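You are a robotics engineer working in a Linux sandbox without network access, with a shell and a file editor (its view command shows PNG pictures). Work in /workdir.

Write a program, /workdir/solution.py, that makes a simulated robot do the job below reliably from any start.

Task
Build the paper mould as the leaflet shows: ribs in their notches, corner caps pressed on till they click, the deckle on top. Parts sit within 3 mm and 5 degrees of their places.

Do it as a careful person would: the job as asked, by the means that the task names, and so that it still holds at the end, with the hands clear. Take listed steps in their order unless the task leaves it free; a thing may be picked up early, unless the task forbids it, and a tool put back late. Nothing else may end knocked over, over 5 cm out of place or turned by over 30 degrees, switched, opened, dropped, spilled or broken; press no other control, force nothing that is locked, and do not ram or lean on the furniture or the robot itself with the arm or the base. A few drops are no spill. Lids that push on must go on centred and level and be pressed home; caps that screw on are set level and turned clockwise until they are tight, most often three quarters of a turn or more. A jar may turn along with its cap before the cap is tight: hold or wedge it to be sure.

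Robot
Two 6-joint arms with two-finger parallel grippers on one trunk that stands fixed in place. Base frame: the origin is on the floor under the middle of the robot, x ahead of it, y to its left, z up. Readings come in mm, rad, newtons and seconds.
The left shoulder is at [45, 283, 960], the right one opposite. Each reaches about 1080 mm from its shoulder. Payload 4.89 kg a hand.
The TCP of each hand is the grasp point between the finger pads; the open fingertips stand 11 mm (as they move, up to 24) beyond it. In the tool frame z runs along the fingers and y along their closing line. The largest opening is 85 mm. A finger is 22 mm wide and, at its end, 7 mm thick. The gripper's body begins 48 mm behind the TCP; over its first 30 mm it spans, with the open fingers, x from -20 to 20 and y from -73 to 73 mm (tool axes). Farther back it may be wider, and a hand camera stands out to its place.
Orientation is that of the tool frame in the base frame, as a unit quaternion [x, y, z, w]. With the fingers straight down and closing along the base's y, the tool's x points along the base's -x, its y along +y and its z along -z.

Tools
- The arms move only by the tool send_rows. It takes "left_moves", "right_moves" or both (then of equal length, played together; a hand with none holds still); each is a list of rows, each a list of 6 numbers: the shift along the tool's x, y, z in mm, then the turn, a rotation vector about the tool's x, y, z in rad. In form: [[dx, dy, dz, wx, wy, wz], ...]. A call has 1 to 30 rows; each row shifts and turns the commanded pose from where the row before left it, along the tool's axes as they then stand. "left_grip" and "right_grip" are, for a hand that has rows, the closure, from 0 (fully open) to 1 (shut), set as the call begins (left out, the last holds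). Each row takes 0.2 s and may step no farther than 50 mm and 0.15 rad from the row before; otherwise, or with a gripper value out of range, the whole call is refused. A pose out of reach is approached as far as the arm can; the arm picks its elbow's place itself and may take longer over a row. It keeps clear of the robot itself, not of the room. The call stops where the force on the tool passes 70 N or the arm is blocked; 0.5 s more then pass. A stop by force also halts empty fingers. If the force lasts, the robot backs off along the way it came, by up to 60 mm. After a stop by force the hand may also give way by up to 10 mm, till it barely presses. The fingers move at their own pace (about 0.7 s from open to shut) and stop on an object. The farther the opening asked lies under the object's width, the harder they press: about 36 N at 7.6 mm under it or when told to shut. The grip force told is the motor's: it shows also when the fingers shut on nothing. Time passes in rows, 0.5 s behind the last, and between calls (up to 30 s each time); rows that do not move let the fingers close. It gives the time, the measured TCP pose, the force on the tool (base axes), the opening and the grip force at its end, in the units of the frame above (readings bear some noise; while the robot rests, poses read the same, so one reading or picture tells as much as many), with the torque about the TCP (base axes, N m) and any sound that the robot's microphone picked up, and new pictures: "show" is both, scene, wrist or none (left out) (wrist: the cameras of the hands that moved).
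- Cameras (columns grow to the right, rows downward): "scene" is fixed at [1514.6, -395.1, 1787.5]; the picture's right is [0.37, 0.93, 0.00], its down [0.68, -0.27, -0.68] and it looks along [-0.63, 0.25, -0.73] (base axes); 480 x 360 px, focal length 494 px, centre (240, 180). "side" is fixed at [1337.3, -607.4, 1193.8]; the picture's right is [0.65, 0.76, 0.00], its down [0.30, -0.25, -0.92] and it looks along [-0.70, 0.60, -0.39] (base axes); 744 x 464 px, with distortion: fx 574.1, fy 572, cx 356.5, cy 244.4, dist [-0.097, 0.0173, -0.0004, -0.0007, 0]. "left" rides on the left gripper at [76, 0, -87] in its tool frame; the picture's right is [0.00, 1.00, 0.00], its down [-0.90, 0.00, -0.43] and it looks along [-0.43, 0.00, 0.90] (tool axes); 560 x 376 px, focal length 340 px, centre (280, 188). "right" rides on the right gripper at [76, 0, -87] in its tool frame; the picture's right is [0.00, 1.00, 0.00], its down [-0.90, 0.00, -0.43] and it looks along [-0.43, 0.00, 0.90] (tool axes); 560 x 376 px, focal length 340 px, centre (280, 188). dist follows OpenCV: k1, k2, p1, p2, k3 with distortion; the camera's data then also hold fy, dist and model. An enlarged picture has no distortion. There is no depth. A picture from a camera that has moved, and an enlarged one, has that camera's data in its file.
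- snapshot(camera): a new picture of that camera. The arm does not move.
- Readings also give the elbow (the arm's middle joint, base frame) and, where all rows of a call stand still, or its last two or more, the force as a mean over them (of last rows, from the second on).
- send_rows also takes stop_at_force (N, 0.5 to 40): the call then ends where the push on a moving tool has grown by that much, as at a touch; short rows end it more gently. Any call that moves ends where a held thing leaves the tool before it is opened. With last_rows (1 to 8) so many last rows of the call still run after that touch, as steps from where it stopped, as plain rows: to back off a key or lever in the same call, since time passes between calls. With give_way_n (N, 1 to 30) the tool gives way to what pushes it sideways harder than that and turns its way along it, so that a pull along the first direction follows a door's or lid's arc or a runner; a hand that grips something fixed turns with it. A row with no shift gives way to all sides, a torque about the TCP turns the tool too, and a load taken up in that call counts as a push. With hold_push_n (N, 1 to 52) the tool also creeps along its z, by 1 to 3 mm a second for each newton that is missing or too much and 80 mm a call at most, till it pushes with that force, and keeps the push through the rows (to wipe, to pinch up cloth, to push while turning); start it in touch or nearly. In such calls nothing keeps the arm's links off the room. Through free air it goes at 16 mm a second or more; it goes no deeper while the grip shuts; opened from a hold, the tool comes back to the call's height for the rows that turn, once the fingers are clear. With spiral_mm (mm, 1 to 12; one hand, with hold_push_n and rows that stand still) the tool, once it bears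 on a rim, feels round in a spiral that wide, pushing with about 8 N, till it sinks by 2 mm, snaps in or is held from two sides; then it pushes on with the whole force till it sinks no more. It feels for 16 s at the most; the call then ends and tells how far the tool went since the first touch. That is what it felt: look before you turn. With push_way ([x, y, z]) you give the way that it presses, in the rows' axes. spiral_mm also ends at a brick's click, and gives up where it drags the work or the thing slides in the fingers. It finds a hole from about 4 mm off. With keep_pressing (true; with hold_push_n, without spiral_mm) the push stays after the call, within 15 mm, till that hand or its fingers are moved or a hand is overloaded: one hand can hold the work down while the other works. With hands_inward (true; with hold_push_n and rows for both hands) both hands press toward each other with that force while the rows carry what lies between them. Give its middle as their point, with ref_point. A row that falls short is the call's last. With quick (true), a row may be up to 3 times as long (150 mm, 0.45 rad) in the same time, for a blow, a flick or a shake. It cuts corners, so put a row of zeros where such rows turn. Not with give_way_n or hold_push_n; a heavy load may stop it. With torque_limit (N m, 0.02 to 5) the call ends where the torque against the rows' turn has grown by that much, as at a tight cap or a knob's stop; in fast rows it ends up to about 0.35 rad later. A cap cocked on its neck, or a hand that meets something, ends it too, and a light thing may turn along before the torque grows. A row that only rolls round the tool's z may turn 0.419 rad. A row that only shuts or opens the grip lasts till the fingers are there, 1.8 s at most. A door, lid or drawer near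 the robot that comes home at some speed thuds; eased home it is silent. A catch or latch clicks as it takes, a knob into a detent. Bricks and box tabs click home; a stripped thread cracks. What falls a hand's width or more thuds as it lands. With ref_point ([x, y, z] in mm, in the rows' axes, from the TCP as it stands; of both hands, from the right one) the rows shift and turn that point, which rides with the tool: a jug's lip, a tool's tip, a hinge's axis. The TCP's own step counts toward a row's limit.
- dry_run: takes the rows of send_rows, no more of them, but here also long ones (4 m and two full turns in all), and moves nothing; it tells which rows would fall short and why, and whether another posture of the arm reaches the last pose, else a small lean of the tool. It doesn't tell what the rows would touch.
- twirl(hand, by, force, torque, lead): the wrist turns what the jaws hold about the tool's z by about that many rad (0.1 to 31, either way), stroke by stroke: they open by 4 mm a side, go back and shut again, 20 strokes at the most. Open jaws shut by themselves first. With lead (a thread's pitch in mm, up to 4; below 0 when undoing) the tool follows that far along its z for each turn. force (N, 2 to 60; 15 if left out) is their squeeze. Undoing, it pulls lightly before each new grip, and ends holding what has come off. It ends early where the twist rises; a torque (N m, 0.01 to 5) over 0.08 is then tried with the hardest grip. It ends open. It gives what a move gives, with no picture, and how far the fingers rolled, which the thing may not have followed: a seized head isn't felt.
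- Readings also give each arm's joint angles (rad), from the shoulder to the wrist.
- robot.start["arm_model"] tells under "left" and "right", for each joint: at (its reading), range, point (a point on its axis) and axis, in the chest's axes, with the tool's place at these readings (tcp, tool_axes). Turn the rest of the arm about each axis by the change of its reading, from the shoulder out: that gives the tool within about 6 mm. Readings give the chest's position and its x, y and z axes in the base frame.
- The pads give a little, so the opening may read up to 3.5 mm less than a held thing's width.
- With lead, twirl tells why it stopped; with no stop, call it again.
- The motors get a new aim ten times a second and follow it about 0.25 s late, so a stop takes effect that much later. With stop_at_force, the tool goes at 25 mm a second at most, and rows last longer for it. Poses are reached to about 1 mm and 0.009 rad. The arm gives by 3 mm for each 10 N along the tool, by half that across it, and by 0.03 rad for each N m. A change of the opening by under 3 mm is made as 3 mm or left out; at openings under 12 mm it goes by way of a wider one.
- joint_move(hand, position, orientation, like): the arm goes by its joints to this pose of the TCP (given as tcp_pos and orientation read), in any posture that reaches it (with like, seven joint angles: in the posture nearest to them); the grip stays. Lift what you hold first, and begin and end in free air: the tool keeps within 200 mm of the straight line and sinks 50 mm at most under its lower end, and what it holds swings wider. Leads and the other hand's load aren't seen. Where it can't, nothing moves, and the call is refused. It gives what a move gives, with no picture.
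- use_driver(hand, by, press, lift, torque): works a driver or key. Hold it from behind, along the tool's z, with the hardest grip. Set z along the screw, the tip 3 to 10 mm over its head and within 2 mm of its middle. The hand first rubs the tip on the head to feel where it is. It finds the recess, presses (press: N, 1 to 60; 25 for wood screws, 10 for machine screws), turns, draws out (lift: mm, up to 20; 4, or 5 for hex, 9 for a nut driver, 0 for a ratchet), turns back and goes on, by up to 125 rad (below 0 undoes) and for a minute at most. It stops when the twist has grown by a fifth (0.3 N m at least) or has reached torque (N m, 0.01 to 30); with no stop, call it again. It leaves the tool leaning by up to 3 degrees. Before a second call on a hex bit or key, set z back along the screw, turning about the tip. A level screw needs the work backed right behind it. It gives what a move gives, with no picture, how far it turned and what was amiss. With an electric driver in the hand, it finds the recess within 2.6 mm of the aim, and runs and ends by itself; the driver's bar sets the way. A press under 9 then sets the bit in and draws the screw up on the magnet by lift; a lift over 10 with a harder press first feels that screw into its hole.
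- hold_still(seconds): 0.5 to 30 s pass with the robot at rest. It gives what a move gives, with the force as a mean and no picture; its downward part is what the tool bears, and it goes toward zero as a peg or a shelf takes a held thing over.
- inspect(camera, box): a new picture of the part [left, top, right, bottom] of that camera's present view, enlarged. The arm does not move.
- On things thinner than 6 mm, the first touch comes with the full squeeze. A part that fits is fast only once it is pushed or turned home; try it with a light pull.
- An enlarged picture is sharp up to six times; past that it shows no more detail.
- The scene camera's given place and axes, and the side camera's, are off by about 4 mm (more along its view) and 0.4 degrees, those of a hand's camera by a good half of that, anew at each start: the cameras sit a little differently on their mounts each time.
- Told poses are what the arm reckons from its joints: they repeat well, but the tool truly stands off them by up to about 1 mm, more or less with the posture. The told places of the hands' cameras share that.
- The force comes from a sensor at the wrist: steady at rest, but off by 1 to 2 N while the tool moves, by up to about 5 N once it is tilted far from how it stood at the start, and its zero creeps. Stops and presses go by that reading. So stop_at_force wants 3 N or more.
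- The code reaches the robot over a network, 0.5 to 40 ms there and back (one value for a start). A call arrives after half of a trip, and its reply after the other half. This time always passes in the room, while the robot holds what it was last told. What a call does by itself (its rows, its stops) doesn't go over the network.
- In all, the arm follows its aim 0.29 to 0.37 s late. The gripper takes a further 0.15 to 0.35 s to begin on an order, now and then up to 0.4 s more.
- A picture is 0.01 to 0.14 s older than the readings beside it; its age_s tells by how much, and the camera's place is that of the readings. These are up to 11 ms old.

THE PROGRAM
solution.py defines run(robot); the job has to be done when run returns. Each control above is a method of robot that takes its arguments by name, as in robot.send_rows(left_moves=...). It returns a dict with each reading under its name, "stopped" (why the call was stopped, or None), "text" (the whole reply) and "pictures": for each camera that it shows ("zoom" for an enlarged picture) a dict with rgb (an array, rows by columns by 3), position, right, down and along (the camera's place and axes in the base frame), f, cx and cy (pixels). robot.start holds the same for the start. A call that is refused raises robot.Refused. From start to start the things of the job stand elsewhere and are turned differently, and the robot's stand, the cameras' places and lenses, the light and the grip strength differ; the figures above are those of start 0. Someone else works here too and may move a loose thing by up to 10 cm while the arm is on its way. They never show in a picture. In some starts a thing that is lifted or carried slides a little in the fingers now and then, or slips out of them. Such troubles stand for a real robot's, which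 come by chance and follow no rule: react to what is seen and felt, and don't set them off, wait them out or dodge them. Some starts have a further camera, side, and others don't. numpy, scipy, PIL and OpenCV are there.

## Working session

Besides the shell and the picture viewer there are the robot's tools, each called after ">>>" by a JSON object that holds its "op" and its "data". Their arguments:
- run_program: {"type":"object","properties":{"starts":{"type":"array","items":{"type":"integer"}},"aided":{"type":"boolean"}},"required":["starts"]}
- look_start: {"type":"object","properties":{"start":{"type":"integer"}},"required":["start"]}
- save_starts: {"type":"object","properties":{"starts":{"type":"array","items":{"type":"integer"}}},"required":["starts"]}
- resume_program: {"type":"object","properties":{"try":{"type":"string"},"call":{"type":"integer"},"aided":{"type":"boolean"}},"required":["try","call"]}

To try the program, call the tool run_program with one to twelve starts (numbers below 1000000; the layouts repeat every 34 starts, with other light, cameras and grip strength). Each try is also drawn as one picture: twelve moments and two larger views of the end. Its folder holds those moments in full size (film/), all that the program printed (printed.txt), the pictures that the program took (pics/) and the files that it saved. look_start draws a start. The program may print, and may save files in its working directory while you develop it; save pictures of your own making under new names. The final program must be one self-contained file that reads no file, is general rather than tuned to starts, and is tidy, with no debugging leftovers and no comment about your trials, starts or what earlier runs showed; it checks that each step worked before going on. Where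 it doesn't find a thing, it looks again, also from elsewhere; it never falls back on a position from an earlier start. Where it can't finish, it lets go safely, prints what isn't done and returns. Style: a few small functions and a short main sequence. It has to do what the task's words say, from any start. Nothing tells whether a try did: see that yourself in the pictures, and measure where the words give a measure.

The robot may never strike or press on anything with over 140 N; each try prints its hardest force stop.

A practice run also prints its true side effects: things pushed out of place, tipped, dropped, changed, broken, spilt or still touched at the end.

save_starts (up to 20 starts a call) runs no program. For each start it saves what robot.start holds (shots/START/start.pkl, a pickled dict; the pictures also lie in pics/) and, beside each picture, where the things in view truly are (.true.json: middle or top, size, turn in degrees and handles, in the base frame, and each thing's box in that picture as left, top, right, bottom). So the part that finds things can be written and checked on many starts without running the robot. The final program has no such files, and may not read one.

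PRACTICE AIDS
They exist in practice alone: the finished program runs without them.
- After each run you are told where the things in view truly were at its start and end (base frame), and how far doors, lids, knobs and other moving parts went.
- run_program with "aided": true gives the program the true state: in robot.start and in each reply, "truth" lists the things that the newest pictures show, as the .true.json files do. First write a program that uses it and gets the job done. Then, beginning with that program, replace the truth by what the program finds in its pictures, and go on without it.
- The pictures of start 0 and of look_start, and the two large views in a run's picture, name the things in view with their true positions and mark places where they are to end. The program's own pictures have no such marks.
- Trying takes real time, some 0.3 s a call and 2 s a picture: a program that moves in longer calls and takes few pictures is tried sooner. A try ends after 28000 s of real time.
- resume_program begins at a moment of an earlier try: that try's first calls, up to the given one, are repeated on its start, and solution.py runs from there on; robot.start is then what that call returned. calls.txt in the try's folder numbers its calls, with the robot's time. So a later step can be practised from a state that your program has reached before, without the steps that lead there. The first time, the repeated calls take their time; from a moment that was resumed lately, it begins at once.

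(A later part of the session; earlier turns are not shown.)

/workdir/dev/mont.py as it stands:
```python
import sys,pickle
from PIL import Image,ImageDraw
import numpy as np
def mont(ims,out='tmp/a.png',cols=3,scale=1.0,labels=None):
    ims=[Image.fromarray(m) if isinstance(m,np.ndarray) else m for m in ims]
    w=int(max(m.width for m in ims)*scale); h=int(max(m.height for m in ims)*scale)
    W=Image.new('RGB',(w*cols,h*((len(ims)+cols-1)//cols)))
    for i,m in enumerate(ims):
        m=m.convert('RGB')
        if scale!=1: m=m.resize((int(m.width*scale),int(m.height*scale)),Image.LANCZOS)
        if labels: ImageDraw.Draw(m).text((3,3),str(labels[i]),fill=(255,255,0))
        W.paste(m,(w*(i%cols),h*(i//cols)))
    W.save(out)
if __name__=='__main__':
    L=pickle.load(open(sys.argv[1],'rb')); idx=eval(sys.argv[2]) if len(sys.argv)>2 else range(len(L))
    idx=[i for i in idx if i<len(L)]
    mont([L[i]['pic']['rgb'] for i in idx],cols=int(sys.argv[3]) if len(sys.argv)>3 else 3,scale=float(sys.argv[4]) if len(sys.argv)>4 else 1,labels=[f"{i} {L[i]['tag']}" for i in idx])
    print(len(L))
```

```bash
cd /workdir; d=$(ls -d runs/*/ | tail -1); head -52 $d/printed.txt | sed 's/  */ /g; s/, 0.0,/,/'
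```

```text
go [ 0. 0. 20.] [ 0.5 -0.4 20.6] [ 0.5 -0.4 0.6] [-2. 0. 0.] [0.457, 0.696, 1.333, 2.028, 1.573, 0.457] [301.1, -292.8, 1286.2] 3.9
dn [ 0. 0. 19.] [-0.4 -0.3 18.1] [-0.4 -0.3 -0.9] [-2. 0. 0.] [0.459, 0.696, 1.337, 2.033, 1.573, 0.459] [302.0, -293.0, 1285.9] 5.6
dn [ 0. 0. 18.] [-0.4 -0.2 18.3] [-0.4 -0.2 0.3] [-2. 0. 0.] [0.459, 0.696, 1.337, 2.033, 1.573, 0.459] [302.0, -293.0, 1285.9] 6.4
dn [ 0. 0. 17.] [-0.6 -0.4 17.5] [-0.6 -0.4 0.5] [-2. 0. 0.] [0.459, 0.698, 1.339, 2.035, 1.573, 0.459] [302.0, -293.0, 1285.9] 7.2
dn [ 0. 0. 16.] [-0.2 -0.3 16.3] [-0.2 -0.3 0.3] [-2. 0. 0.] [0.459, 0.7, 1.339, 2.039, 1.573, 0.459] [302.0, -292.9, 1285.1] 8.0
dn [ 0. 0. 15.] [-0.4 -0.2 15.4] [-0.4 -0.2 0.4] [-2. 0. 0.] [0.459, 0.7, 1.34, 2.04, 1.573, 0.459] [303.0, -293.0, 1285.1] 8.8
dn [ 0. 0. 14.] [-0.4 -0.3 14.2] [-0.4 -0.3 0.2] [-2. 0. 0.] [0.459, 0.702, 1.34, 2.042, 1.573, 0.459] [303.1, -292.1, 1284.9] 9.7
dn [ 0. 0. 13.] [-0.4 -0.2 13.3] [-0.4 -0.2 0.3] [-2. 0. 0.] [0.459, 0.703, 1.342, 2.044, 1.573, 0.459] [302.9, -292.1, 1284.0] 10.5
dn [ 0. 0. 12.] [-0.4 -0.2 12.5] [-0.4 -0.2 0.5] [-2. 0. 0.] [0.459, 0.703, 1.344, 2.046, 1.573, 0.459] [303.9, -292.1, 1284.1] 11.3
dn [ 0. 0. 11.] [-0.5 -0.4 11.2] [-0.5 -0.4 0.2] [-2. 0. 0.] [0.459, 0.705, 1.344, 2.049, 1.573, 0.459] [303.9, -292.1, 1284.1] 12.1
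dn [ 0. 0. 10.] [-0.4 -0.2 10.2] [-0.4 -0.2 0.2] [-2. 0. 0.] [0.459, 0.705, 1.346, 2.051, 1.573, 0.459] [304.1, -292.0, 1283.1] 12.9
dn [0. 0. 9.] [-0.5 -0.2 9.1] [-0.5 -0.2 0.1] [-2. 0. 0.] [0.459, 0.707, 1.346, 2.053, 1.573, 0.459] [304.1, -292.0, 1283.1] 13.8
dn [0. 0. 8.] [-0.4 -0.5 8.1] [-0.4 -0.5 0.1] [-2. 0. 0.] [0.459, 0.709, 1.347, 2.054, 1.573, 0.459] [305.0, -291.1, 1283.1] 14.6
dn [0. 0. 7.] [-0.3 -0.3 7.3] [-0.3 -0.3 0.3] [-2. 0. 0.] [0.459, 0.709, 1.347, 2.056, 1.573, 0.459] [304.9, -290.9, 1281.9] 15.4
dn [0. 0. 6.] [-0.5 -0.5 6.2] [-0.5 -0.5 0.2] [-2. 0. 0.] [0.459, 0.71, 1.349, 2.058, 1.573, 0.459] [305.9, -291.1, 1281.7] 16.2
dn [0. 0. 5.] [-0.3 -0.5 5. ] [-0.3 -0.5 0. ] [-2. 0. 0.] [0.459, 0.712, 1.349, 2.061, 1.573, 0.459] [305.9, -291.1, 1281.7] 17.0
dn [0. 0. 4.] [-0.4 -0.3 4.1] [-0.4 -0.3 0.1] [-2. 0. 0.] [0.459, 0.712, 1.351, 2.063, 1.573, 0.459] [305.9, -291.1, 1281.7] 17.8
dn [0. 0. 3.] [-0.6 -0.4 3.2] [-0.6 -0.4 0.2] [-2. 0. 0.] [0.459, 0.714, 1.351, 2.065, 1.573, 0.459] [306.8, -291.0, 1281.1] 18.6
dn [0. 0. 2.] [-0.2 -0.3 1.9] [-0.2 -0.3 -0.1] [-2. 0. 0.] [0.457, 0.716, 1.353, 2.066, 1.573, 0.459] [306.9, -289.9, 1281.1] 19.5
dn [0. 0. 1.] [-0.7 -0.4 0.9] [-0.7 -0.4 -0.1] [-2. 0. 0.] [0.457, 0.716, 1.353, 2.068, 1.573, 0.459] [306.9, -289.9, 1281.1] 20.3
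dn [0. 0. 0.] [-0.3 -0.4 -0.2] [-0.3 -0.4 -0.2] [-2. 0. 0.] [0.457, 0.717, 1.354, 2.07, 1.573, 0.459] [308.2, -290.2, 1280.1] 21.1
dn3 [ 0. 0. -3.] [-0.4 -0.3 -3.3] [-0.4 -0.3 -0.3] [-2. 0. 0.] [0.457, 0.721, 1.356, 2.077, 1.573, 0.459] [309.0, -289.9, 1279.0] 21.9
dn3 [ 0. 0. -6.] [-0.5 -0.3 -6.5] [-0.5 -0.3 -0.5] [-2. 0. 0.] [0.457, 0.724, 1.358, 2.084, 1.573, 0.459] [310.1, -289.2, 1278.1] 22.7
dn3 [ 0. 0. -9.] [-0.4 -0.5 -9.4] [-0.4 -0.5 -0.4] [-2. 0. 0.] [0.457, 0.728, 1.361, 2.089, 1.573, 0.459] [311.1, -289.1, 1277.0] 23.6
dn3 [ 0. 0. -12.] [ -0.5 -0.5 -12.4] [-0.5 -0.5 -0.4] [-2. 0. 0.] [0.457, 0.733, 1.363, 2.094, 1.573, 0.459] [311.9, -288.1, 1275.8] 24.4
dn3 [ 0. 0. -15.] [ -0.4 -0.5 -15.4] [-0.4 -0.5 -0.4] [-2. 0. 0.] [0.457, 0.737, 1.365, 2.1, 1.573, 0.459] [313.1, -287.9, 1274.9] 25.2
dn3 [ 0. 0. -18.] [ -0.2 -0.4 -17.6] [-0.2 -0.4 0.4] [-2. 0. 0.] [0.457, 0.738, 1.367, 2.105, 1.573, 0.459] [313.9, -287.0, 1274.0] 26.0
x [ 0. 0. -18.] [ -0.2 -0.4 -17.6] [-0.2 -0.4 0.4] [-2. 0. 0.] [0.457, 0.738, 1.367, 2.105, 1.573, 0.459] [313.9, -287.0, 1274.0] 26.8
x [ 1. 0. -18.] [ 1.1 0.3 -17.8] [0.1 0.3 0.2] [-2. 0. 0.] [0.457, 0.742, 1.361, 2.103, 1.573, 0.459] [314.9, -287.0, 1273.0] 27.6
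x [ 2. 0. -18.] [ 2.1 -0.3 -17.8] [ 0.1 -0.3 0.2] [-2. 0. 0.] [0.457, 0.744, 1.36, 2.101, 1.573, 0.457] [314.9, -287.0, 1273.0] 28.5
x [ 3. 0. -18.] [ 3. -0.7 -17.8] [ 0. -0.7 0.2] [-2. 0. 0.] [0.456, 0.744, 1.358, 2.101, 1.573, 0.456] [314.9, -287.0, 1273.0] 29.3
x [ 4. 0. -18.] [ 4.3 0. -17.9] [0.3 0. 0.1] [-2. 0. 0.] [0.456, 0.747, 1.351, 2.098, 1.573, 0.456] [316.1, -287.1, 1272.0] 30.1
x [ 5. 0. -18.] [ 5.2 -0.5 -17.9] [ 0.2 -0.5 0.1] [-2. 0. 0.] [0.454, 0.749, 1.349, 2.098, 1.573, 0.456] [316.9, -287.0, 1271.2] 30.9
x [ 6. 0. -18.] [ 6.5 -0.1 -18.1] [ 0.5 -0.1 -0.1] [-2. 0. 0.] [0.454, 0.752, 1.344, 2.094, 1.573, 0.456] [317.9, -285.9, 1270.9] 31.7
x [ 7. 0. -18.] [ 6.5 -0.1 -17.9] [-0.5 -0.1 0.1] [-2. 0. 0.] [0.454, 0.75, 1.344, 2.094, 1.573, 0.456] [317.9, -285.9, 1270.9] 32.5
x [ 8. 0. -18.] [ 7.5 -0.3 -17.7] [-0.5 -0.3 0.3] [-2. 0. 0.] [0.454, 0.752, 1.342, 2.094, 1.573, 0.454] [318.1, -286.1, 1270.1] 33.4
x [ 9. 0. -18.] [ 8.7 0.2 -18.1] [-0.3 0.2 -0.1] [-2. 0. 0.] [0.454, 0.756, 1.337, 2.091, 1.573, 0.454] [319.1, -286.0, 1269.0] 34.2
x [ 10. 0. -18.] [ 9.7 -0.2 -17.8] [-0.3 -0.2 0.2] [-2. 0. 0.] [0.452, 0.756, 1.335, 2.091, 1.573, 0.454] [319.1, -286.0, 1269.0] 35.0
x [ 11. 0. -18.] [ 10.7 -0.6 -18. ] [-0.3 -0.6 0. ] [-2. 0. 0.] [0.452, 0.757, 1.333, 2.089, 1.573, 0.452] [320.0, -286.1, 1268.9] 35.8
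gw [ 11. 0. -18.] [ 10.6 -0.6 -18. ] [-0.4 -0.6 0. ] [-2. 0. 0.] [0.452, 0.757, 1.333, 2.089, 1.573, 0.452] [320.0, -286.1, 1268.9] 36.6
gw [ 11.3 0. -18. ] [ 10.6 -0.6 -18. ] [-0.7 -0.6 0. ] [-2. 0. 0.] [0.452, 0.757, 1.333, 2.089, 1.573, 0.452] [320.0, -286.1, 1268.9] 37.5
gw [ 11.6 0. -18. ] [ 12. 0. -17.9] [0.4 0. 0.1] [-2. 0. 0.] [0.452, 0.761, 1.326, 2.087, 1.573, 0.452] [320.9, -286.0, 1268.0] 38.3
gw [ 11.9 0. -18. ] [ 11.9 -0.1 -17.9] [ 0. -0.1 0.1] [-2. 0. 0.] [0.452, 0.761, 1.328, 2.087, 1.573, 0.452] [320.9, -286.0, 1268.0] 39.1
gw [ 12.2 0. -18. ] [ 11.9 -0.1 -17.9] [-0.3 -0.1 0.1] [-2. 0. 0.] [0.452, 0.761, 1.328, 2.087, 1.573, 0.452] [320.9, -286.0, 1268.0] 39.9
gw [ 12.5 0. -18. ] [ 12.9 -0.2 -17.9] [ 0.4 -0.2 0.1] [-2. 0. 0.] [0.45, 0.761, 1.325, 2.086, 1.573, 0.45] [320.9, -286.0, 1268.0] 40.7
gw [ 12.8 0. -18. ] [ 12.8 -0.2 -18. ] [ 0. -0.2 0. ] [-2. 0. 0.] [0.45, 0.761, 1.325, 2.086, 1.573, 0.45] [320.9, -286.0, 1268.0] 41.5
gw [ 13.1 0. -18. ] [ 12.8 -0.2 -18. ] [-0.3 -0.2 0. ] [-2. 0. 0.] [0.45, 0.761, 1.325, 2.086, 1.573, 0.45] [320.9, -286.0, 1268.0] 42.4
sf [ 14. 0. -18.] [ 13.6 -0.7 -18. ] [-0.4 -0.7 0. ] [-2. 0. 0.] [0.449, 0.763, 1.323, 2.086, 1.573, 0.45] [321.3, -286.1, 1266.9] 43.2
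sf [ 14.3 0. -18. ] [ 14.3 0.2 -18. ] [0. 0.2 0. ] [-2. 0. 0.] [0.45, 0.764, 1.319, 2.084, 1.573, 0.45] [321.9, -285.9, 1267.0] 44.0
sf [ 14.6 0. -18. ] [ 14.4 0.2 -18. ] [-0.2 0.2 0. ] [-2. 0. 0.] [0.45, 0.764, 1.319, 2.084, 1.573, 0.45] [321.9, -285.9, 1267.0] 44.8
sf [ 14.9 0. -18. ] [ 15.1 -0.2 -17.9] [ 0.2 -0.2 0.1] [-2. 0. 0.] [0.449, 0.766, 1.318, 2.082, 1.573, 0.45] [322.0, -286.0, 1266.1] 45.6
sf [ 15.2 0. -18. ] [ 15.1 -0.2 -17.8] [-0.1 -0.2 0.2] [-2. 0. 0.] [0.449, 0.766, 1.318, 2.082, 1.573, 0.45] [322.0, -286.0, 1266.1] 46.4
```

```bash
cd /workdir
python3 -c "
import pickle,numpy as np
from scipy.spatial.transform import Rotation as Rot
np.set_printoptions(precision=4,suppress=True,linewidth=200)
for s in range(0,34,3):
    d=pickle.load(open(f'shots/{s}/start.pkl','rb'))
    for h in ('left','right'):
        p=d['pictures'][h]; m=d['arm_model'][h]
        R=np.array(m['tool_axes']); t=np.array(m['tcp'])+d['chest position']
        R2=Rot.from_quat(d[h+'_orientation']).as_matrix()
        print(s,h,p['f'],p['cx'],p['cy'],p['rgb'].shape,(R2.T@(p['position']-d[h+'_tcp_pos'])).round(1),R@p['along'],R@p['right'],m['point'][0], 'dist' in p)
L=pickle.load(open('runs/005_start0/log.pkl','rb'))
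for i in (0,1,2,4,5,7,9,11,13,17,19): p=L[i]['pic']; print(i,p['position'],p['f'],p['cx'],p['cy'])
"
```

```text
0 left 339.5 280.0 188.0 (376, 560, 3) [ 75.7  -0.1 -86. ] [-0.4293  0.0004  0.9032] [-0.0003  1.     -0.0006] [60.0, 420.0, 0.0] False
0 right 339.5 280.0 188.0 (376, 560, 3) [ 76.1  -0.1 -87.2] [-0.4294  0.0003  0.9031] [-0.0004  1.     -0.0005] [60.0, -420.0, 0.0] False
3 left 339.5 280.0 188.0 (376, 560, 3) [ 75.8  -0.1 -85.4] [-0.4277 -0.0002  0.9039] [-0.0003  1.      0.0001] [60.0, 420.0, 0.0] False
3 right 339.5 280.0 188.0 (376, 560, 3) [ 76.1  -0.5 -87.4] [-0.4278 -0.0005  0.9039] [-0.0006  1.      0.0003] [60.0, -420.0, 0.0] False
6 left 339.5 280.0 188.0 (376, 560, 3) [ 75.6  -0.3 -85.7] [-0.4297  0.0013  0.9029] [-0.0016  1.     -0.0022] [60.0, 420.0, 0.0] False
6 right 339.5 280.0 188.0 (376, 560, 3) [ 76.1   0.6 -87.1] [-0.4299  0.0011  0.9029] [-0.0017  1.     -0.002 ] [60.0, -420.0, 0.0] False
9 left 339.5 280.0 188.0 (376, 560, 3) [ 76.    0.  -85.9] [-0.4293  0.0003  0.9031] [ 0.0006  1.     -0.    ] [60.0, 420.0, 0.0] False
9 right 339.5 280.0 188.0 (376, 560, 3) [ 76.2   0.2 -87.3] [-0.4294  0.0005  0.9031] [ 0.0007  1.     -0.0001] [60.0, -420.0, 0.0] False
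12 left 339.5 280.0 188.0 (376, 560, 3) [ 75.5   0.  -85.8] [-0.4313 -0.001   0.9022] [-0.0007  1.      0.0008] [60.0, 420.0, 0.0] False
12 right 339.5 280.0 188.0 (376, 560, 3) [ 76.   -0.2 -87.2] [-0.4312 -0.001   0.9023] [-0.0008  1.      0.0007] [60.0, -420.0, 0.0] False
15 left 339.5 280.0 188.0 (376, 560, 3) [ 75.8  -0.2 -86.2] [-0.4292 -0.0013  0.9032] [-0.0009  1.      0.001 ] [60.0, 420.0, 0.0] False
15 right 339.5 280.0 188.0 (376, 560, 3) [ 75.8  -0.5 -87.1] [-0.4292 -0.0015  0.9032] [-0.0012  1.      0.0011] [60.0, -420.0, 0.0] False
18 left 339.5 280.0 188.0 (376, 560, 3) [ 75.7   0.3 -86. ] [-0.429   0.0002  0.9033] [ 0.      1.     -0.0002] [60.0, 420.0, 0.0] False
18 right 339.5 280.0 188.0 (376, 560, 3) [ 75.9  -0.3 -87.4] [-0.4291  0.0002  0.9033] [-0.0006  1.     -0.0005] [60.0, -420.0, 0.0] False
21 left 339.5 280.0 188.0 (376, 560, 3) [ 75.8  -0.3 -85.9] [-0.4301 -0.0001  0.9028] [0.0009 1.     0.0005] [60.0, 420.0, 0.0] False
21 right 339.5 280.0 188.0 (376, 560, 3) [ 75.   -0.3 -87.1] [-0.4305 -0.0001  0.9026] [0.0006 1.     0.0004] [60.0, -420.0, 0.0] False
24 left 339.5 280.0 188.0 (376, 560, 3) [ 75.6  -0.2 -85.8] [-0.4289  0.0007  0.9033] [-0.0001  1.     -0.0008] [60.0, 420.0, 0.0] False
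24 right 339.5 280.0 188.0 (376, 560, 3) [ 76.6   0.1 -87.1] [-0.429   0.0006  0.9034] [-0.0003  1.     -0.0009] [60.0, -420.0, 0.0] False
27 left 339.5 280.0 188.0 (376, 560, 3) [ 75.6  -0.2 -86.2] [-0.4308  0.0002  0.9025] [-0.0008  1.     -0.0006] [60.0, 420.0, 0.0] False
27 right 339.5 280.0 188.0 (376, 560, 3) [ 76.2   0.6 -87.2] [-0.4307  0.      0.9024] [-0.0007  1.     -0.0003] [60.0, -420.0, 0.0] False
30 left 339.5 280.0 188.0 (376, 560, 3) [ 75.7   0.  -85.6] [-0.4301  0.0005  0.9028] [-0.0004  1.     -0.0008] [60.0, 420.0, 0.0] False
30 right 339.5 280.0 188.0 (376, 560, 3) [ 75.    0.6 -87.4] [-0.4301  0.0006  0.9028] [-0.0003  1.     -0.0008] [60.0, -420.0, 0.0] False
33 left 339.5 280.0 188.0 (376, 560, 3) [ 75.6   0.1 -85.4] [-0.4309 -0.0004  0.9024] [-0.0012  1.     -0.0001] [60.0, 420.0, 0.0] False
33 right 339.5 280.0 188.0 (376, 560, 3) [ 76.2   0.2 -87.3] [-0.4311 -0.0003  0.9024] [-0.0012  1.     -0.0002] [60.0, -420.0, 0.0] False
0 [649.8 -49.9 979. ] 339.5 280.0 188.0
1 [649.8 -50.  979.1] 1357.9 -180.0 190.0
2 [649.7 -50.  979.2] 1357.9 748.0 192.0
4 [ 649.4 -213.1  905.5] 1357.9 -176.0 188.0
5 [ 649.4 -213.1  905.4] 1357.9 284.0 188.0
7 [ 489.2 -113.7  971. ] 1357.9 624.0 184.0
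9 [ 311.6 -113.   879.1] 1357.9 616.0 188.0
11 [656.1  -4.3 930.3] 2058.7 280.0 188.0
13 [521.6  -3.8 869.8] 2058.7 273.9 188.0
17 [807.3 -34.2 985.5] 1575.8 -12.4 821.6
19 [ 350.5   83.9 1017.2] 1575.8 642.1 705.6
```

```bash
cd /workdir; mkdir -p src; cat > src/a_geom.py <<'EOF'
"""Builds the paper mould: two side rails, two end rails, four ribs, screen, four caps, deckle.

All parts are found with the hand cameras. Before a part is set down, it and its seat are measured
in the same pictures, so that the errors of arm and camera cancel. Units: mm, rad, N.
"""
import itertools

import cv2
import numpy as np
from scipy.spatial.transform import Rotation

UP = np.array([0.0, 0.0, 1.0])


class Trouble(Exception):
    """A step did not work out."""


# ---------------------------------------------------------------- poses (4 x 4 matrices)

def shifted(x=0.0, y=0.0, z=0.0):
    pose = np.eye(4)
    pose[:3, 3] = x, y, z
    return pose


def turned(x=0.0, y=0.0, z=0.0):
    pose = np.eye(4)
    pose[:3, :3] = Rotation.from_rotvec([x, y, z]).as_matrix()
    return pose


def stepped(step):
    """The pose of a shift and a rotation vector."""
    return shifted(*step[:3]) @ turned(*step[3:])


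def step_between(a, b):
    """The shift and rotation vector, in a's axes, that lead from a to b."""
    d = np.linalg.inv(a) @ b
    return np.r_[d[:3, 3], Rotation.from_matrix(d[:3, :3]).as_rotvec()]


def lying(x, y, z, yaw):
    return shifted(x, y, z) @ turned(z=yaw)


def raised(pose, height):
    return shifted(z=height) @ pose


def yaw_of(pose):
    return np.arctan2(pose[1, 0], pose[0, 0])


def apply(pose, points):
    return np.asarray(points, float) @ pose[:3, :3].T + pose[:3, 3]


def unit(v):
    return v / np.maximum(np.linalg.norm(v, axis=-1, keepdims=True), 1e-9)


FINGERS_DOWN = turned(y=np.pi)


# ---------------------------------------------------------------- shapes of the parts

def box(x0, x1, y0, y1, z0, z1):
    return np.array([[x0, y0, z0], [x1, y1, z1]], float)


def box_distance(points, boxes):
    """Distance of each point to the nearest box, negative inside."""
    out = np.maximum(boxes[:, 0] - points[..., None, :], points[..., None, :] - boxes[:, 1])
    return (np.linalg.norm(np.maximum(out, 0), axis=-1) + np.minimum(out.max(-1), 0)).min(-1)


class Shape:
    """A solid made of boxes and upright posts (x, y, radius, foot, top), with rims (x, y, z, radius).

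    Its origin is under its middle and its length lies along x.
    """

    def __init__(self, boxes=(), posts=(), rims=()):
        self.posts = list(posts)
        self.boxes = np.array(boxes, float).reshape(-1, 2, 3)
        cores = [box(x - r, x + r, y - r, y + r, z0, z1) for x, y, r, z0, z1 in posts]
        self.solid = np.array(list(boxes) + cores)
        self.half = np.abs(self.solid[:, :, :2]).max((0, 1))
        edges = [self._box_edges(b) for b in self.boxes] + [self._rim_edges(*rim) for rim in rims]
        self.edges = np.vstack(edges)
        self.rank = (np.arange(len(self.edges)) * 0.618034) % 1

    def _box_edges(self, b):
        """Points and directions, a millimetre apart, where this box gives the solid an edge."""
        found = []
        for axis, i, j in itertools.product(range(3), (0, 1), (0, 1)):
            u, v = (axis + 1) % 3, (axis + 2) % 3
            along = np.arange(b[0, axis] + 1, b[1, axis] - 0.9)
            edge = np.zeros((len(along), 6))
            edge[:, axis], edge[:, u], edge[:, v], edge[:, 3 + axis] = along, b[i, u], b[j, v], 1
            around = [s * np.eye(3)[u] + t * np.eye(3)[v] for s in (-0.1, 0.1) for t in (-0.1, 0.1)]
            filled = sum(box_distance(edge[:, :3] + d, self.boxes) <= 0 for d in around)
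            found.append(edge[filled == 1])
        return np.vstack(found)

    @staticmethod
    def _rim_edges(x, y, z, radius):
        a = np.linspace(0, 2 * np.pi, int(12 * radius), endpoint=False)
        c, s = np.cos(a), np.sin(a)
        return np.c_[x + radius * c, y + radius * s, z + 0 * a, -s, c, 0 * a]

    def outline(self, eye, density):
        """That share of the edge points, and the flanks of the posts as seen from the eye."""
        found = [self.edges[self.rank < density]]
        for x, y, radius, z0, z1 in self.posts:
            to_eye = eye[:2] - (x, y)
            off = np.linalg.norm(to_eye)
            if off > 4 * radius:
                z = np.arange(z0 + 1, z1 - 0.5, 0.7 / min(density, 1))
                for side in (-1, 1):
                    a = np.arctan2(to_eye[1], to_eye[0]) + side * np.arccos(radius / off)
                    flank = np.tile([x + radius * np.cos(a), y + radius * np.sin(a), 0, 0, 0, 1], (len(z), 1))
                    flank[:, 2] = z
                    found.append(flank)
        return np.vstack(found)


PIN_X, PIN_Y = 94.0, 69.0
CORNERS = [(sx * PIN_X, sy * PIN_Y) for sx in (-1, 1) for sy in (-1, 1)]
NOTCHES = (-51.0, -17.0, 17.0, 51.0)
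NOTCH_FLOOR, FRAME_HEIGHT, PIN_TOP, SCREEN_THICKNESS = 8.0, 22.0, 34.0, 2.5
MAT_THICKNESS, REST_HEIGHT = 2.0, 16.0


def side_rail_shape():
    """Its notches open towards +y."""
    cuts = [-82.5] + [x + d for x in NOTCHES for d in (-4.4, 4.4)] + [82.5]
    teeth = [box(a, b, -1, 11, NOTCH_FLOOR, 22) for a, b in zip(cuts[::2], cuts[1::2])]
    body = [box(-82.5, 82.5, -11, -1, 0, 22), box(-82.5, 82.5, -1, 11, 0, NOTCH_FLOOR),
            box(-105, -82.5, -11, 11, 0, 11), box(82.5, 105, -11, 11, 0, 11)]
    return Shape(body + teeth, posts=[(x, 0, 3, 11, 31) for x in (-PIN_X, PIN_X)],
                 rims=[(x, 0, PIN_TOP, 1.8) for x in (-PIN_X, PIN_X)])


SHAPES = {
    "side rail": side_rail_shape(),
    "end rail": Shape([box(-80, 80, -11, 11, 11, 22), box(-57.5, 57.5, -11, 11, 0, 11)],
                      rims=[(x, 0, 22, 3.5) for x in (-PIN_Y, PIN_Y)]),
    "rib": Shape([box(-68.5, 68.5, -4, 4, 0, 14)]),
    "screen": Shape([box(-105, 105, -80, 80, 0, SCREEN_THICKNESS)],
                    rims=[(x, y, SCREEN_THICKNESS, 3.5) for x, y in CORNERS]),
    "cap": Shape(posts=[(0, 0, 6.5, 0, 11)], rims=[(0, 0, 15.5, 4.0)]),
    "deckle": Shape([box(-105, 105, -80, -58, 0, 13), box(-105, 105, 58, 80, 0, 13),
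                     box(-105, -83, -58, 58, 0, 13), box(83, 105, -58, 58, 0, 13)],
                    rims=[(x, y, 13, 7.5) for x, y in CORNERS]),
    "mat": Shape([box(-125, 125, -100, 100, 0, MAT_THICKNESS)]),
}


class Thing:
    def __init__(self, kind, pose):
        self.kind, self.shape, self.pose = kind, SHAPES[kind], pose

    @property
    def place(self):
        return self.pose[:3, 3]

    def distance(self, points):
        return box_distance(apply(np.linalg.inv(self.pose), points.reshape(-1, 3)),
                            self.shape.solid).reshape(points.shape[:-1])


def fingertip_reach(gap):
    """How far the fingertips stand beyond the TCP at this opening."""
    return np.interp(gap, [0, 22, 34, 50, 68, 85], [24, 24, 23, 20.6, 16.7, 11])


def finger_boxes(gap):
    """Pads, finger backs and knuckles in the tool's frame."""
    tip, y = fingertip_reach(gap), gap / 2
    one = np.array([box(-11, 11, y, y + 8, tip - 38, tip), box(-9, 9, y, y + 15, tip - 44, tip - 6),
                    box(-20, 20, y / 2, y + 31, -75, tip - 39)])
    other = one.copy()
    other[:, :, 1] = -one[:, ::-1, 1]
    return np.vstack([one, other])
EOF
cat > src/b_fit.py <<'EOF'


# ---------------------------------------------------------------- fitting shapes to pictures

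def camera_pose(picture):
    pose = shifted(*picture["position"])
    axes = np.column_stack([picture[k] for k in ("right", "down", "along")])
    pose[:3, :3] = Rotation.from_matrix(axes).as_matrix()
    return pose


class View:
    """A picture from a hand's camera, with the tool's pose and opening at that time."""

    def __init__(self, picture, arm):
        self.arm, self.tool, self.gap = arm, arm.pose, arm.gap
        self.f, self.centre = picture["f"], np.array([picture["cx"], picture["cy"]]) - 0.5
        self.rgb = cv2.GaussianBlur(np.asarray(picture["rgb"], np.float32), (0, 0), 0.8)
        self.size = np.array(self.rgb.shape[1::-1])

    @property
    def camera(self):
        return self.tool @ self.arm.mount

    def project(self, points):
        local = apply(np.linalg.inv(self.camera), points)
        return self.centre + self.f * local[..., :2] / np.maximum(local[..., 2:], 1.0)

    def inside(self, pixels, margin=0.0):
        return np.all((pixels >= margin) & (pixels <= self.size - 1 - margin), axis=-1)

    def hides(self, pose, boxes, points):
        """Which points lie behind these boxes."""
        back = np.linalg.inv(pose)
        eye, ends = apply(back, self.camera[:3, 3]), apply(back, points)
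        rays = (ends - eye) * (1 - 0.3 / np.linalg.norm(ends - eye, axis=1, keepdims=True)) + 1e-9
        a, b = (boxes[:, 0] - eye) / rays[:, None], (boxes[:, 1] - eye) / rays[:, None]
        near, far = np.minimum(a, b).max(2), np.maximum(a, b).min(2)
        return ((near < far) & (near < 1) & (far > 0)).any(1)

    def behind_fingers(self, points, margin=1.0):
        return self.hides(self.tool, finger_boxes(self.gap) + [[-margin], [margin]], points)

    def colours(self, pixels, image=None):
        maps = np.float32(pixels).reshape(len(pixels), -1, 2)
        return cv2.remap(self.rgb if image is None else image, maps[..., 0], maps[..., 1],
                         cv2.INTER_LINEAR, borderMode=cv2.BORDER_REPLICATE)


class Edges:
    """The edge points of a thing that one view shows, and the picture's contrast across them."""

    def __init__(self, thing, view, others=()):
        self.thing, self.view = thing, view
        eye = apply(np.linalg.inv(thing.pose), view.camera[:3, 3])
        edges = thing.shape.outline(eye, view.f / np.linalg.norm(eye) / 4)
        edges = edges[view.inside(view.project(apply(thing.pose, edges[:, :3])), 4)]
        points = apply(thing.pose, edges[:, :3])
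        hidden = view.behind_fingers(points) | view.hides(thing.pose, thing.shape.boxes, points)
        for other in others:
            if other is not thing and other.kind != "mat" and np.linalg.norm(other.place - thing.place) < 280:
                hidden |= view.hides(other.pose, other.shape.solid + [[-0.9], [0.9]], points)
        self.points, self.ways = edges[~hidden, :3], edges[~hidden, 3:]

    def measure(self, reach):
        """Samples the contrast up to reach (mm) either side, and how the edges move with the poses."""
        view = self.view
        to_camera = np.linalg.inv(view.camera) @ self.thing.pose
        local = apply(to_camera, self.points)
        planes = np.cross(local, self.ways @ to_camera[:3, :3].T)
        planes /= np.linalg.norm(planes[:, :2], axis=1, keepdims=True)
        normals, push = planes[:, :2], planes * view.f / local[:, 2:]
        self.by_mount = -np.c_[push, np.cross(local, push)]
        push = push @ to_camera[:3, :3]
        self.by_pose = np.c_[push, np.cross(self.points, push)]
        self.scale = view.f / np.median(local[:, 2])
        self.reach = max(2.5, reach * self.scale)
        self.offsets = np.arange(-int(self.reach) - 2, int(self.reach) + 3.0)
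        line = view.project(apply(self.thing.pose, self.points))[:, None] + self.offsets[:, None] * normals[:, None]
        along = normals[:, None, ::-1] * [1.3, -1.3]
        colour = sum(view.colours(line + k * along) for k in (-1, 0, 1)) / 3
        slope = np.gradient(colour, axis=1)
        grey = slope.mean(2, keepdims=True)
        change = np.sqrt(grey[..., 0] ** 2 + 1.5 * ((slope - grey) ** 2).sum(2))
        self.contrast = change / (40 + colour.mean((1, 2))[:, None])

    def nearest(self):
        """For each point, the offset (px) of the likeliest edge in the picture and its weight."""
        c = self.contrast
        left, mid, right = c[:, :-2], c[:, 1:-1], c[:, 2:]
        worth = ((mid >= left) & (mid > right)) * mid * np.exp(-1.5 * (self.offsets[1:-1] / self.reach) ** 2)
        at = np.arange(len(c)), worth.argmax(1)
        fraction = (right[at] - left[at]) / np.maximum(4 * mid[at] - 2 * left[at] - 2 * right[at], 1e-6)
        weight = (worth[at] > 0) * mid[at] ** 2 / (mid[at] ** 2 + 0.03 ** 2)
        return self.offsets[1:-1][at[1]] + np.clip(fraction, -1, 1), weight

    def equations(self):
        offset, weight = self.nearest()
        weight = weight / (1 + (offset / max(0.7, 0.4 * self.reach)) ** 2) ** 2
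        return offset, weight * min(1.0, 150 / len(weight))

    def score(self, steps, blur):
        """How much contrast the edges would meet after each of these steps of the pose."""
        c = cv2.dilate(np.float32(self.contrast ** 2 / (self.contrast ** 2 + 0.05 ** 2)),
                       np.ones((1, 2 * int(blur * self.scale) + 1), np.uint8))
        at = np.rint(np.float32(steps) @ np.float32(self.by_pose.T) - self.offsets[0]).astype(np.int32)
        return c[np.arange(len(c)), np.clip(at, 0, len(self.offsets) - 1)].sum(1)


def edges_in(thing, views, others):
    found = [Edges(thing, view, others) for view in views]
    return [e for e in found if len(e.points) >= 6]


def support(edges):
    """The share of the edge points that have an edge in the picture just where they should."""
    shares = []
    for e in edges:
        e.measure(0.5)
        offset, weight = e.nearest()
        shares.append((weight > 0.2) & (np.abs(offset) < max(0.9, 0.25 * e.scale)))
    return float(np.concatenate(shares).mean()) if shares else 0.0


def search(thing, views, others, reach, axes=(0, 1, 5)):
    """Moves the thing's pose, by up to reach along or about these axes, to where it fits best."""
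    edges = edges_in(thing, views, others)
    if not edges:
        return
    steps = np.zeros((13 ** len(axes), 6))
    steps[:, axes] = list(itertools.product(np.linspace(-reach, reach, 13), repeat=len(axes)))
    worth = 1 - 0.04 * (steps ** 2).sum(1) / reach ** 2
    steps[:, 3:] /= max(thing.shape.half[0], 40)
    for e in edges:
        e.measure(2 * reach)
    worth *= sum(e.score(steps, reach / 10) for e in edges)
    thing.pose = thing.pose @ stepped(steps[worth.argmax()])


def fit(thing, views, others, spread, reaches=(1.5, 1.0, 0.6, 0.4)):
    """Refines the thing's pose, which is known to within spread (6 values); gives the support."""
    edges, start = edges_in(thing, views, others), thing.pose
    prior = np.diag(1 / np.square(spread))
    for reach in reaches if edges else ():
        lhs, rhs = prior.copy(), -prior @ step_between(start, thing.pose)
        for e in edges:
            e.measure(reach)
            offset, weight = e.equations()
            lhs += e.by_pose.T * weight @ e.by_pose
            rhs += e.by_pose.T * weight @ offset
        thing.pose = thing.pose @ stepped(np.linalg.solve(lhs, rhs))
    return support(edges)
EOF
cat > dev/dbg.py <<'EOF'
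import sys,pickle,glob,os
sys.path.insert(0,'/workdir/dev')
from mont import mont
def load(*names):
    src=''.join(open(f).read() for f in sorted(glob.glob('/workdir/src/*.py')))
    open('/workdir/tmp/sol.py','w').write(src)
    sys.path.insert(0,'/workdir/tmp')
    import sol
    return sol
S=load()
import numpy as np, cv2
np.set_printoptions(precision=2,suppress=True,linewidth=200)
def draw(view,things,others=(),k=1,fingers=False):
    im=cv2.resize(np.clip(view.rgb,0,255).astype(np.uint8),None,fx=k,fy=k,interpolation=cv2.INTER_CUBIC)
    for t in things:
        for e in S.edges_in(t,[view],others):
            e.measure(0.5); off,w=e.nearest()
            px=(view.project(S.apply(t.pose,e.points))+0.5)*k-0.5
            for p,o,ww in zip(px,off,w):
                ok=ww>0.2 and abs(o)<max(0.9,0.25*e.scale)
                cv2.circle(im,(int(p[0]*16),int(p[1]*16)),12,(0,255,0) if ok else (255,0,255),-1,cv2.LINE_AA,4)
    if fingers:
        sh=S.Shape(list(S.finger_boxes(view.gap)))
        for p in (view.project(S.apply(view.tool,sh.edges[:,:3]))+0.5)*k-0.5:
            if abs(p).max()<3000: cv2.circle(im,(int(p[0]*16),int(p[1]*16)),8,(0,255,255),-1,cv2.LINE_AA,4)
    return im
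EOF
cat > dev/t1.py <<'EOF'
from dbg import *
L=pickle.load(open('runs/005_start0/log.pkl','rb'))
class A: pass
a=A(); a.gap=85; a.mount=S.shifted(76,0,-87)@np.array([[0,-.9031,-.4294,0],[1,0,0,0],[0,-.4294,.9031,0],[0,0,0,1]])
def V(i):
    a.pose=S.camera_pose(L[i]['pic'])@np.linalg.inv(a.mount); return S.View(L[i]['pic'],a)
ims=[]
d=np.radians
for kind,pose,idx in (('side rail',(650,-49,742,0),(0,1,2)),('side rail',(650,-49,742,0),(3,4,5)),('end rail',(490,-113,740,d(105)),(6,7)),('end rail',(490,-113,740,d(105)),(8,9)),('cap',(656,-4,742,0),(12,13)),('rib',(883,-118,740,d(76)),(14,15)),('deckle',(912,69,740,d(-1)),(16,17)),('screen',(350,85,756,d(-5)),(18,19))):
    t=S.Thing(kind,S.lying(*pose)); vs=[V(i) for i in idx]
    S.search(t,vs[:1],[],6); q=S.fit(t,vs[:1],[],[3,3,4,.01,.01,.05],(3,2,1.5,1,1,.5)); q2=S.fit(t,vs,[],[3,3,4,.01,.01,.05],(1,1,.6,.4,.3))
    print(kind,q,q2,S.step_between(S.lying(*pose),t.pose)*[1,1,1,1e3,1e3,1e3])
    ims+=[draw(v,[t],fingers=(v is vs[0])) for v in (vs if len(ims)==0 else vs[1:])]
mont(ims,cols=3,scale=1.1)
EOF
python3 dev/t1.py
```

```text
side rail 0.9074733096085409 0.9531428571428572 [-0.82 -1.2   3.81 -3.57  5.68 -0.21]
side rail 0.9645776566757494 0.8904363974001857 [-0.18 -3.03  1.99  5.29  3.46  2.63]
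end rail 1.0 1.0 [-0.27  0.76  3.79 -1.41 -1.38  0.89]
end rail 0.9875 0.9401869158878504 [-0.99  0.49  0.25 -9.04  5.13 -6.75]
cap 1.0 1.0 [-2.96 -0.83  2.11  1.76 -7.18  1.43]
rib 0.9945945945945946 0.9833333333333333 [ -3.25  -4.44  -4.27 -11.16  -5.67  13.81]
deckle 0.8793418647166362 0.8835294117647059 [-2.17 -0.9   3.01  4.05  1.59 10.07]
screen 1.0 0.9704433497536946 [-0.44 -0.32  3.55  2.5   2.98 -0.84]
```

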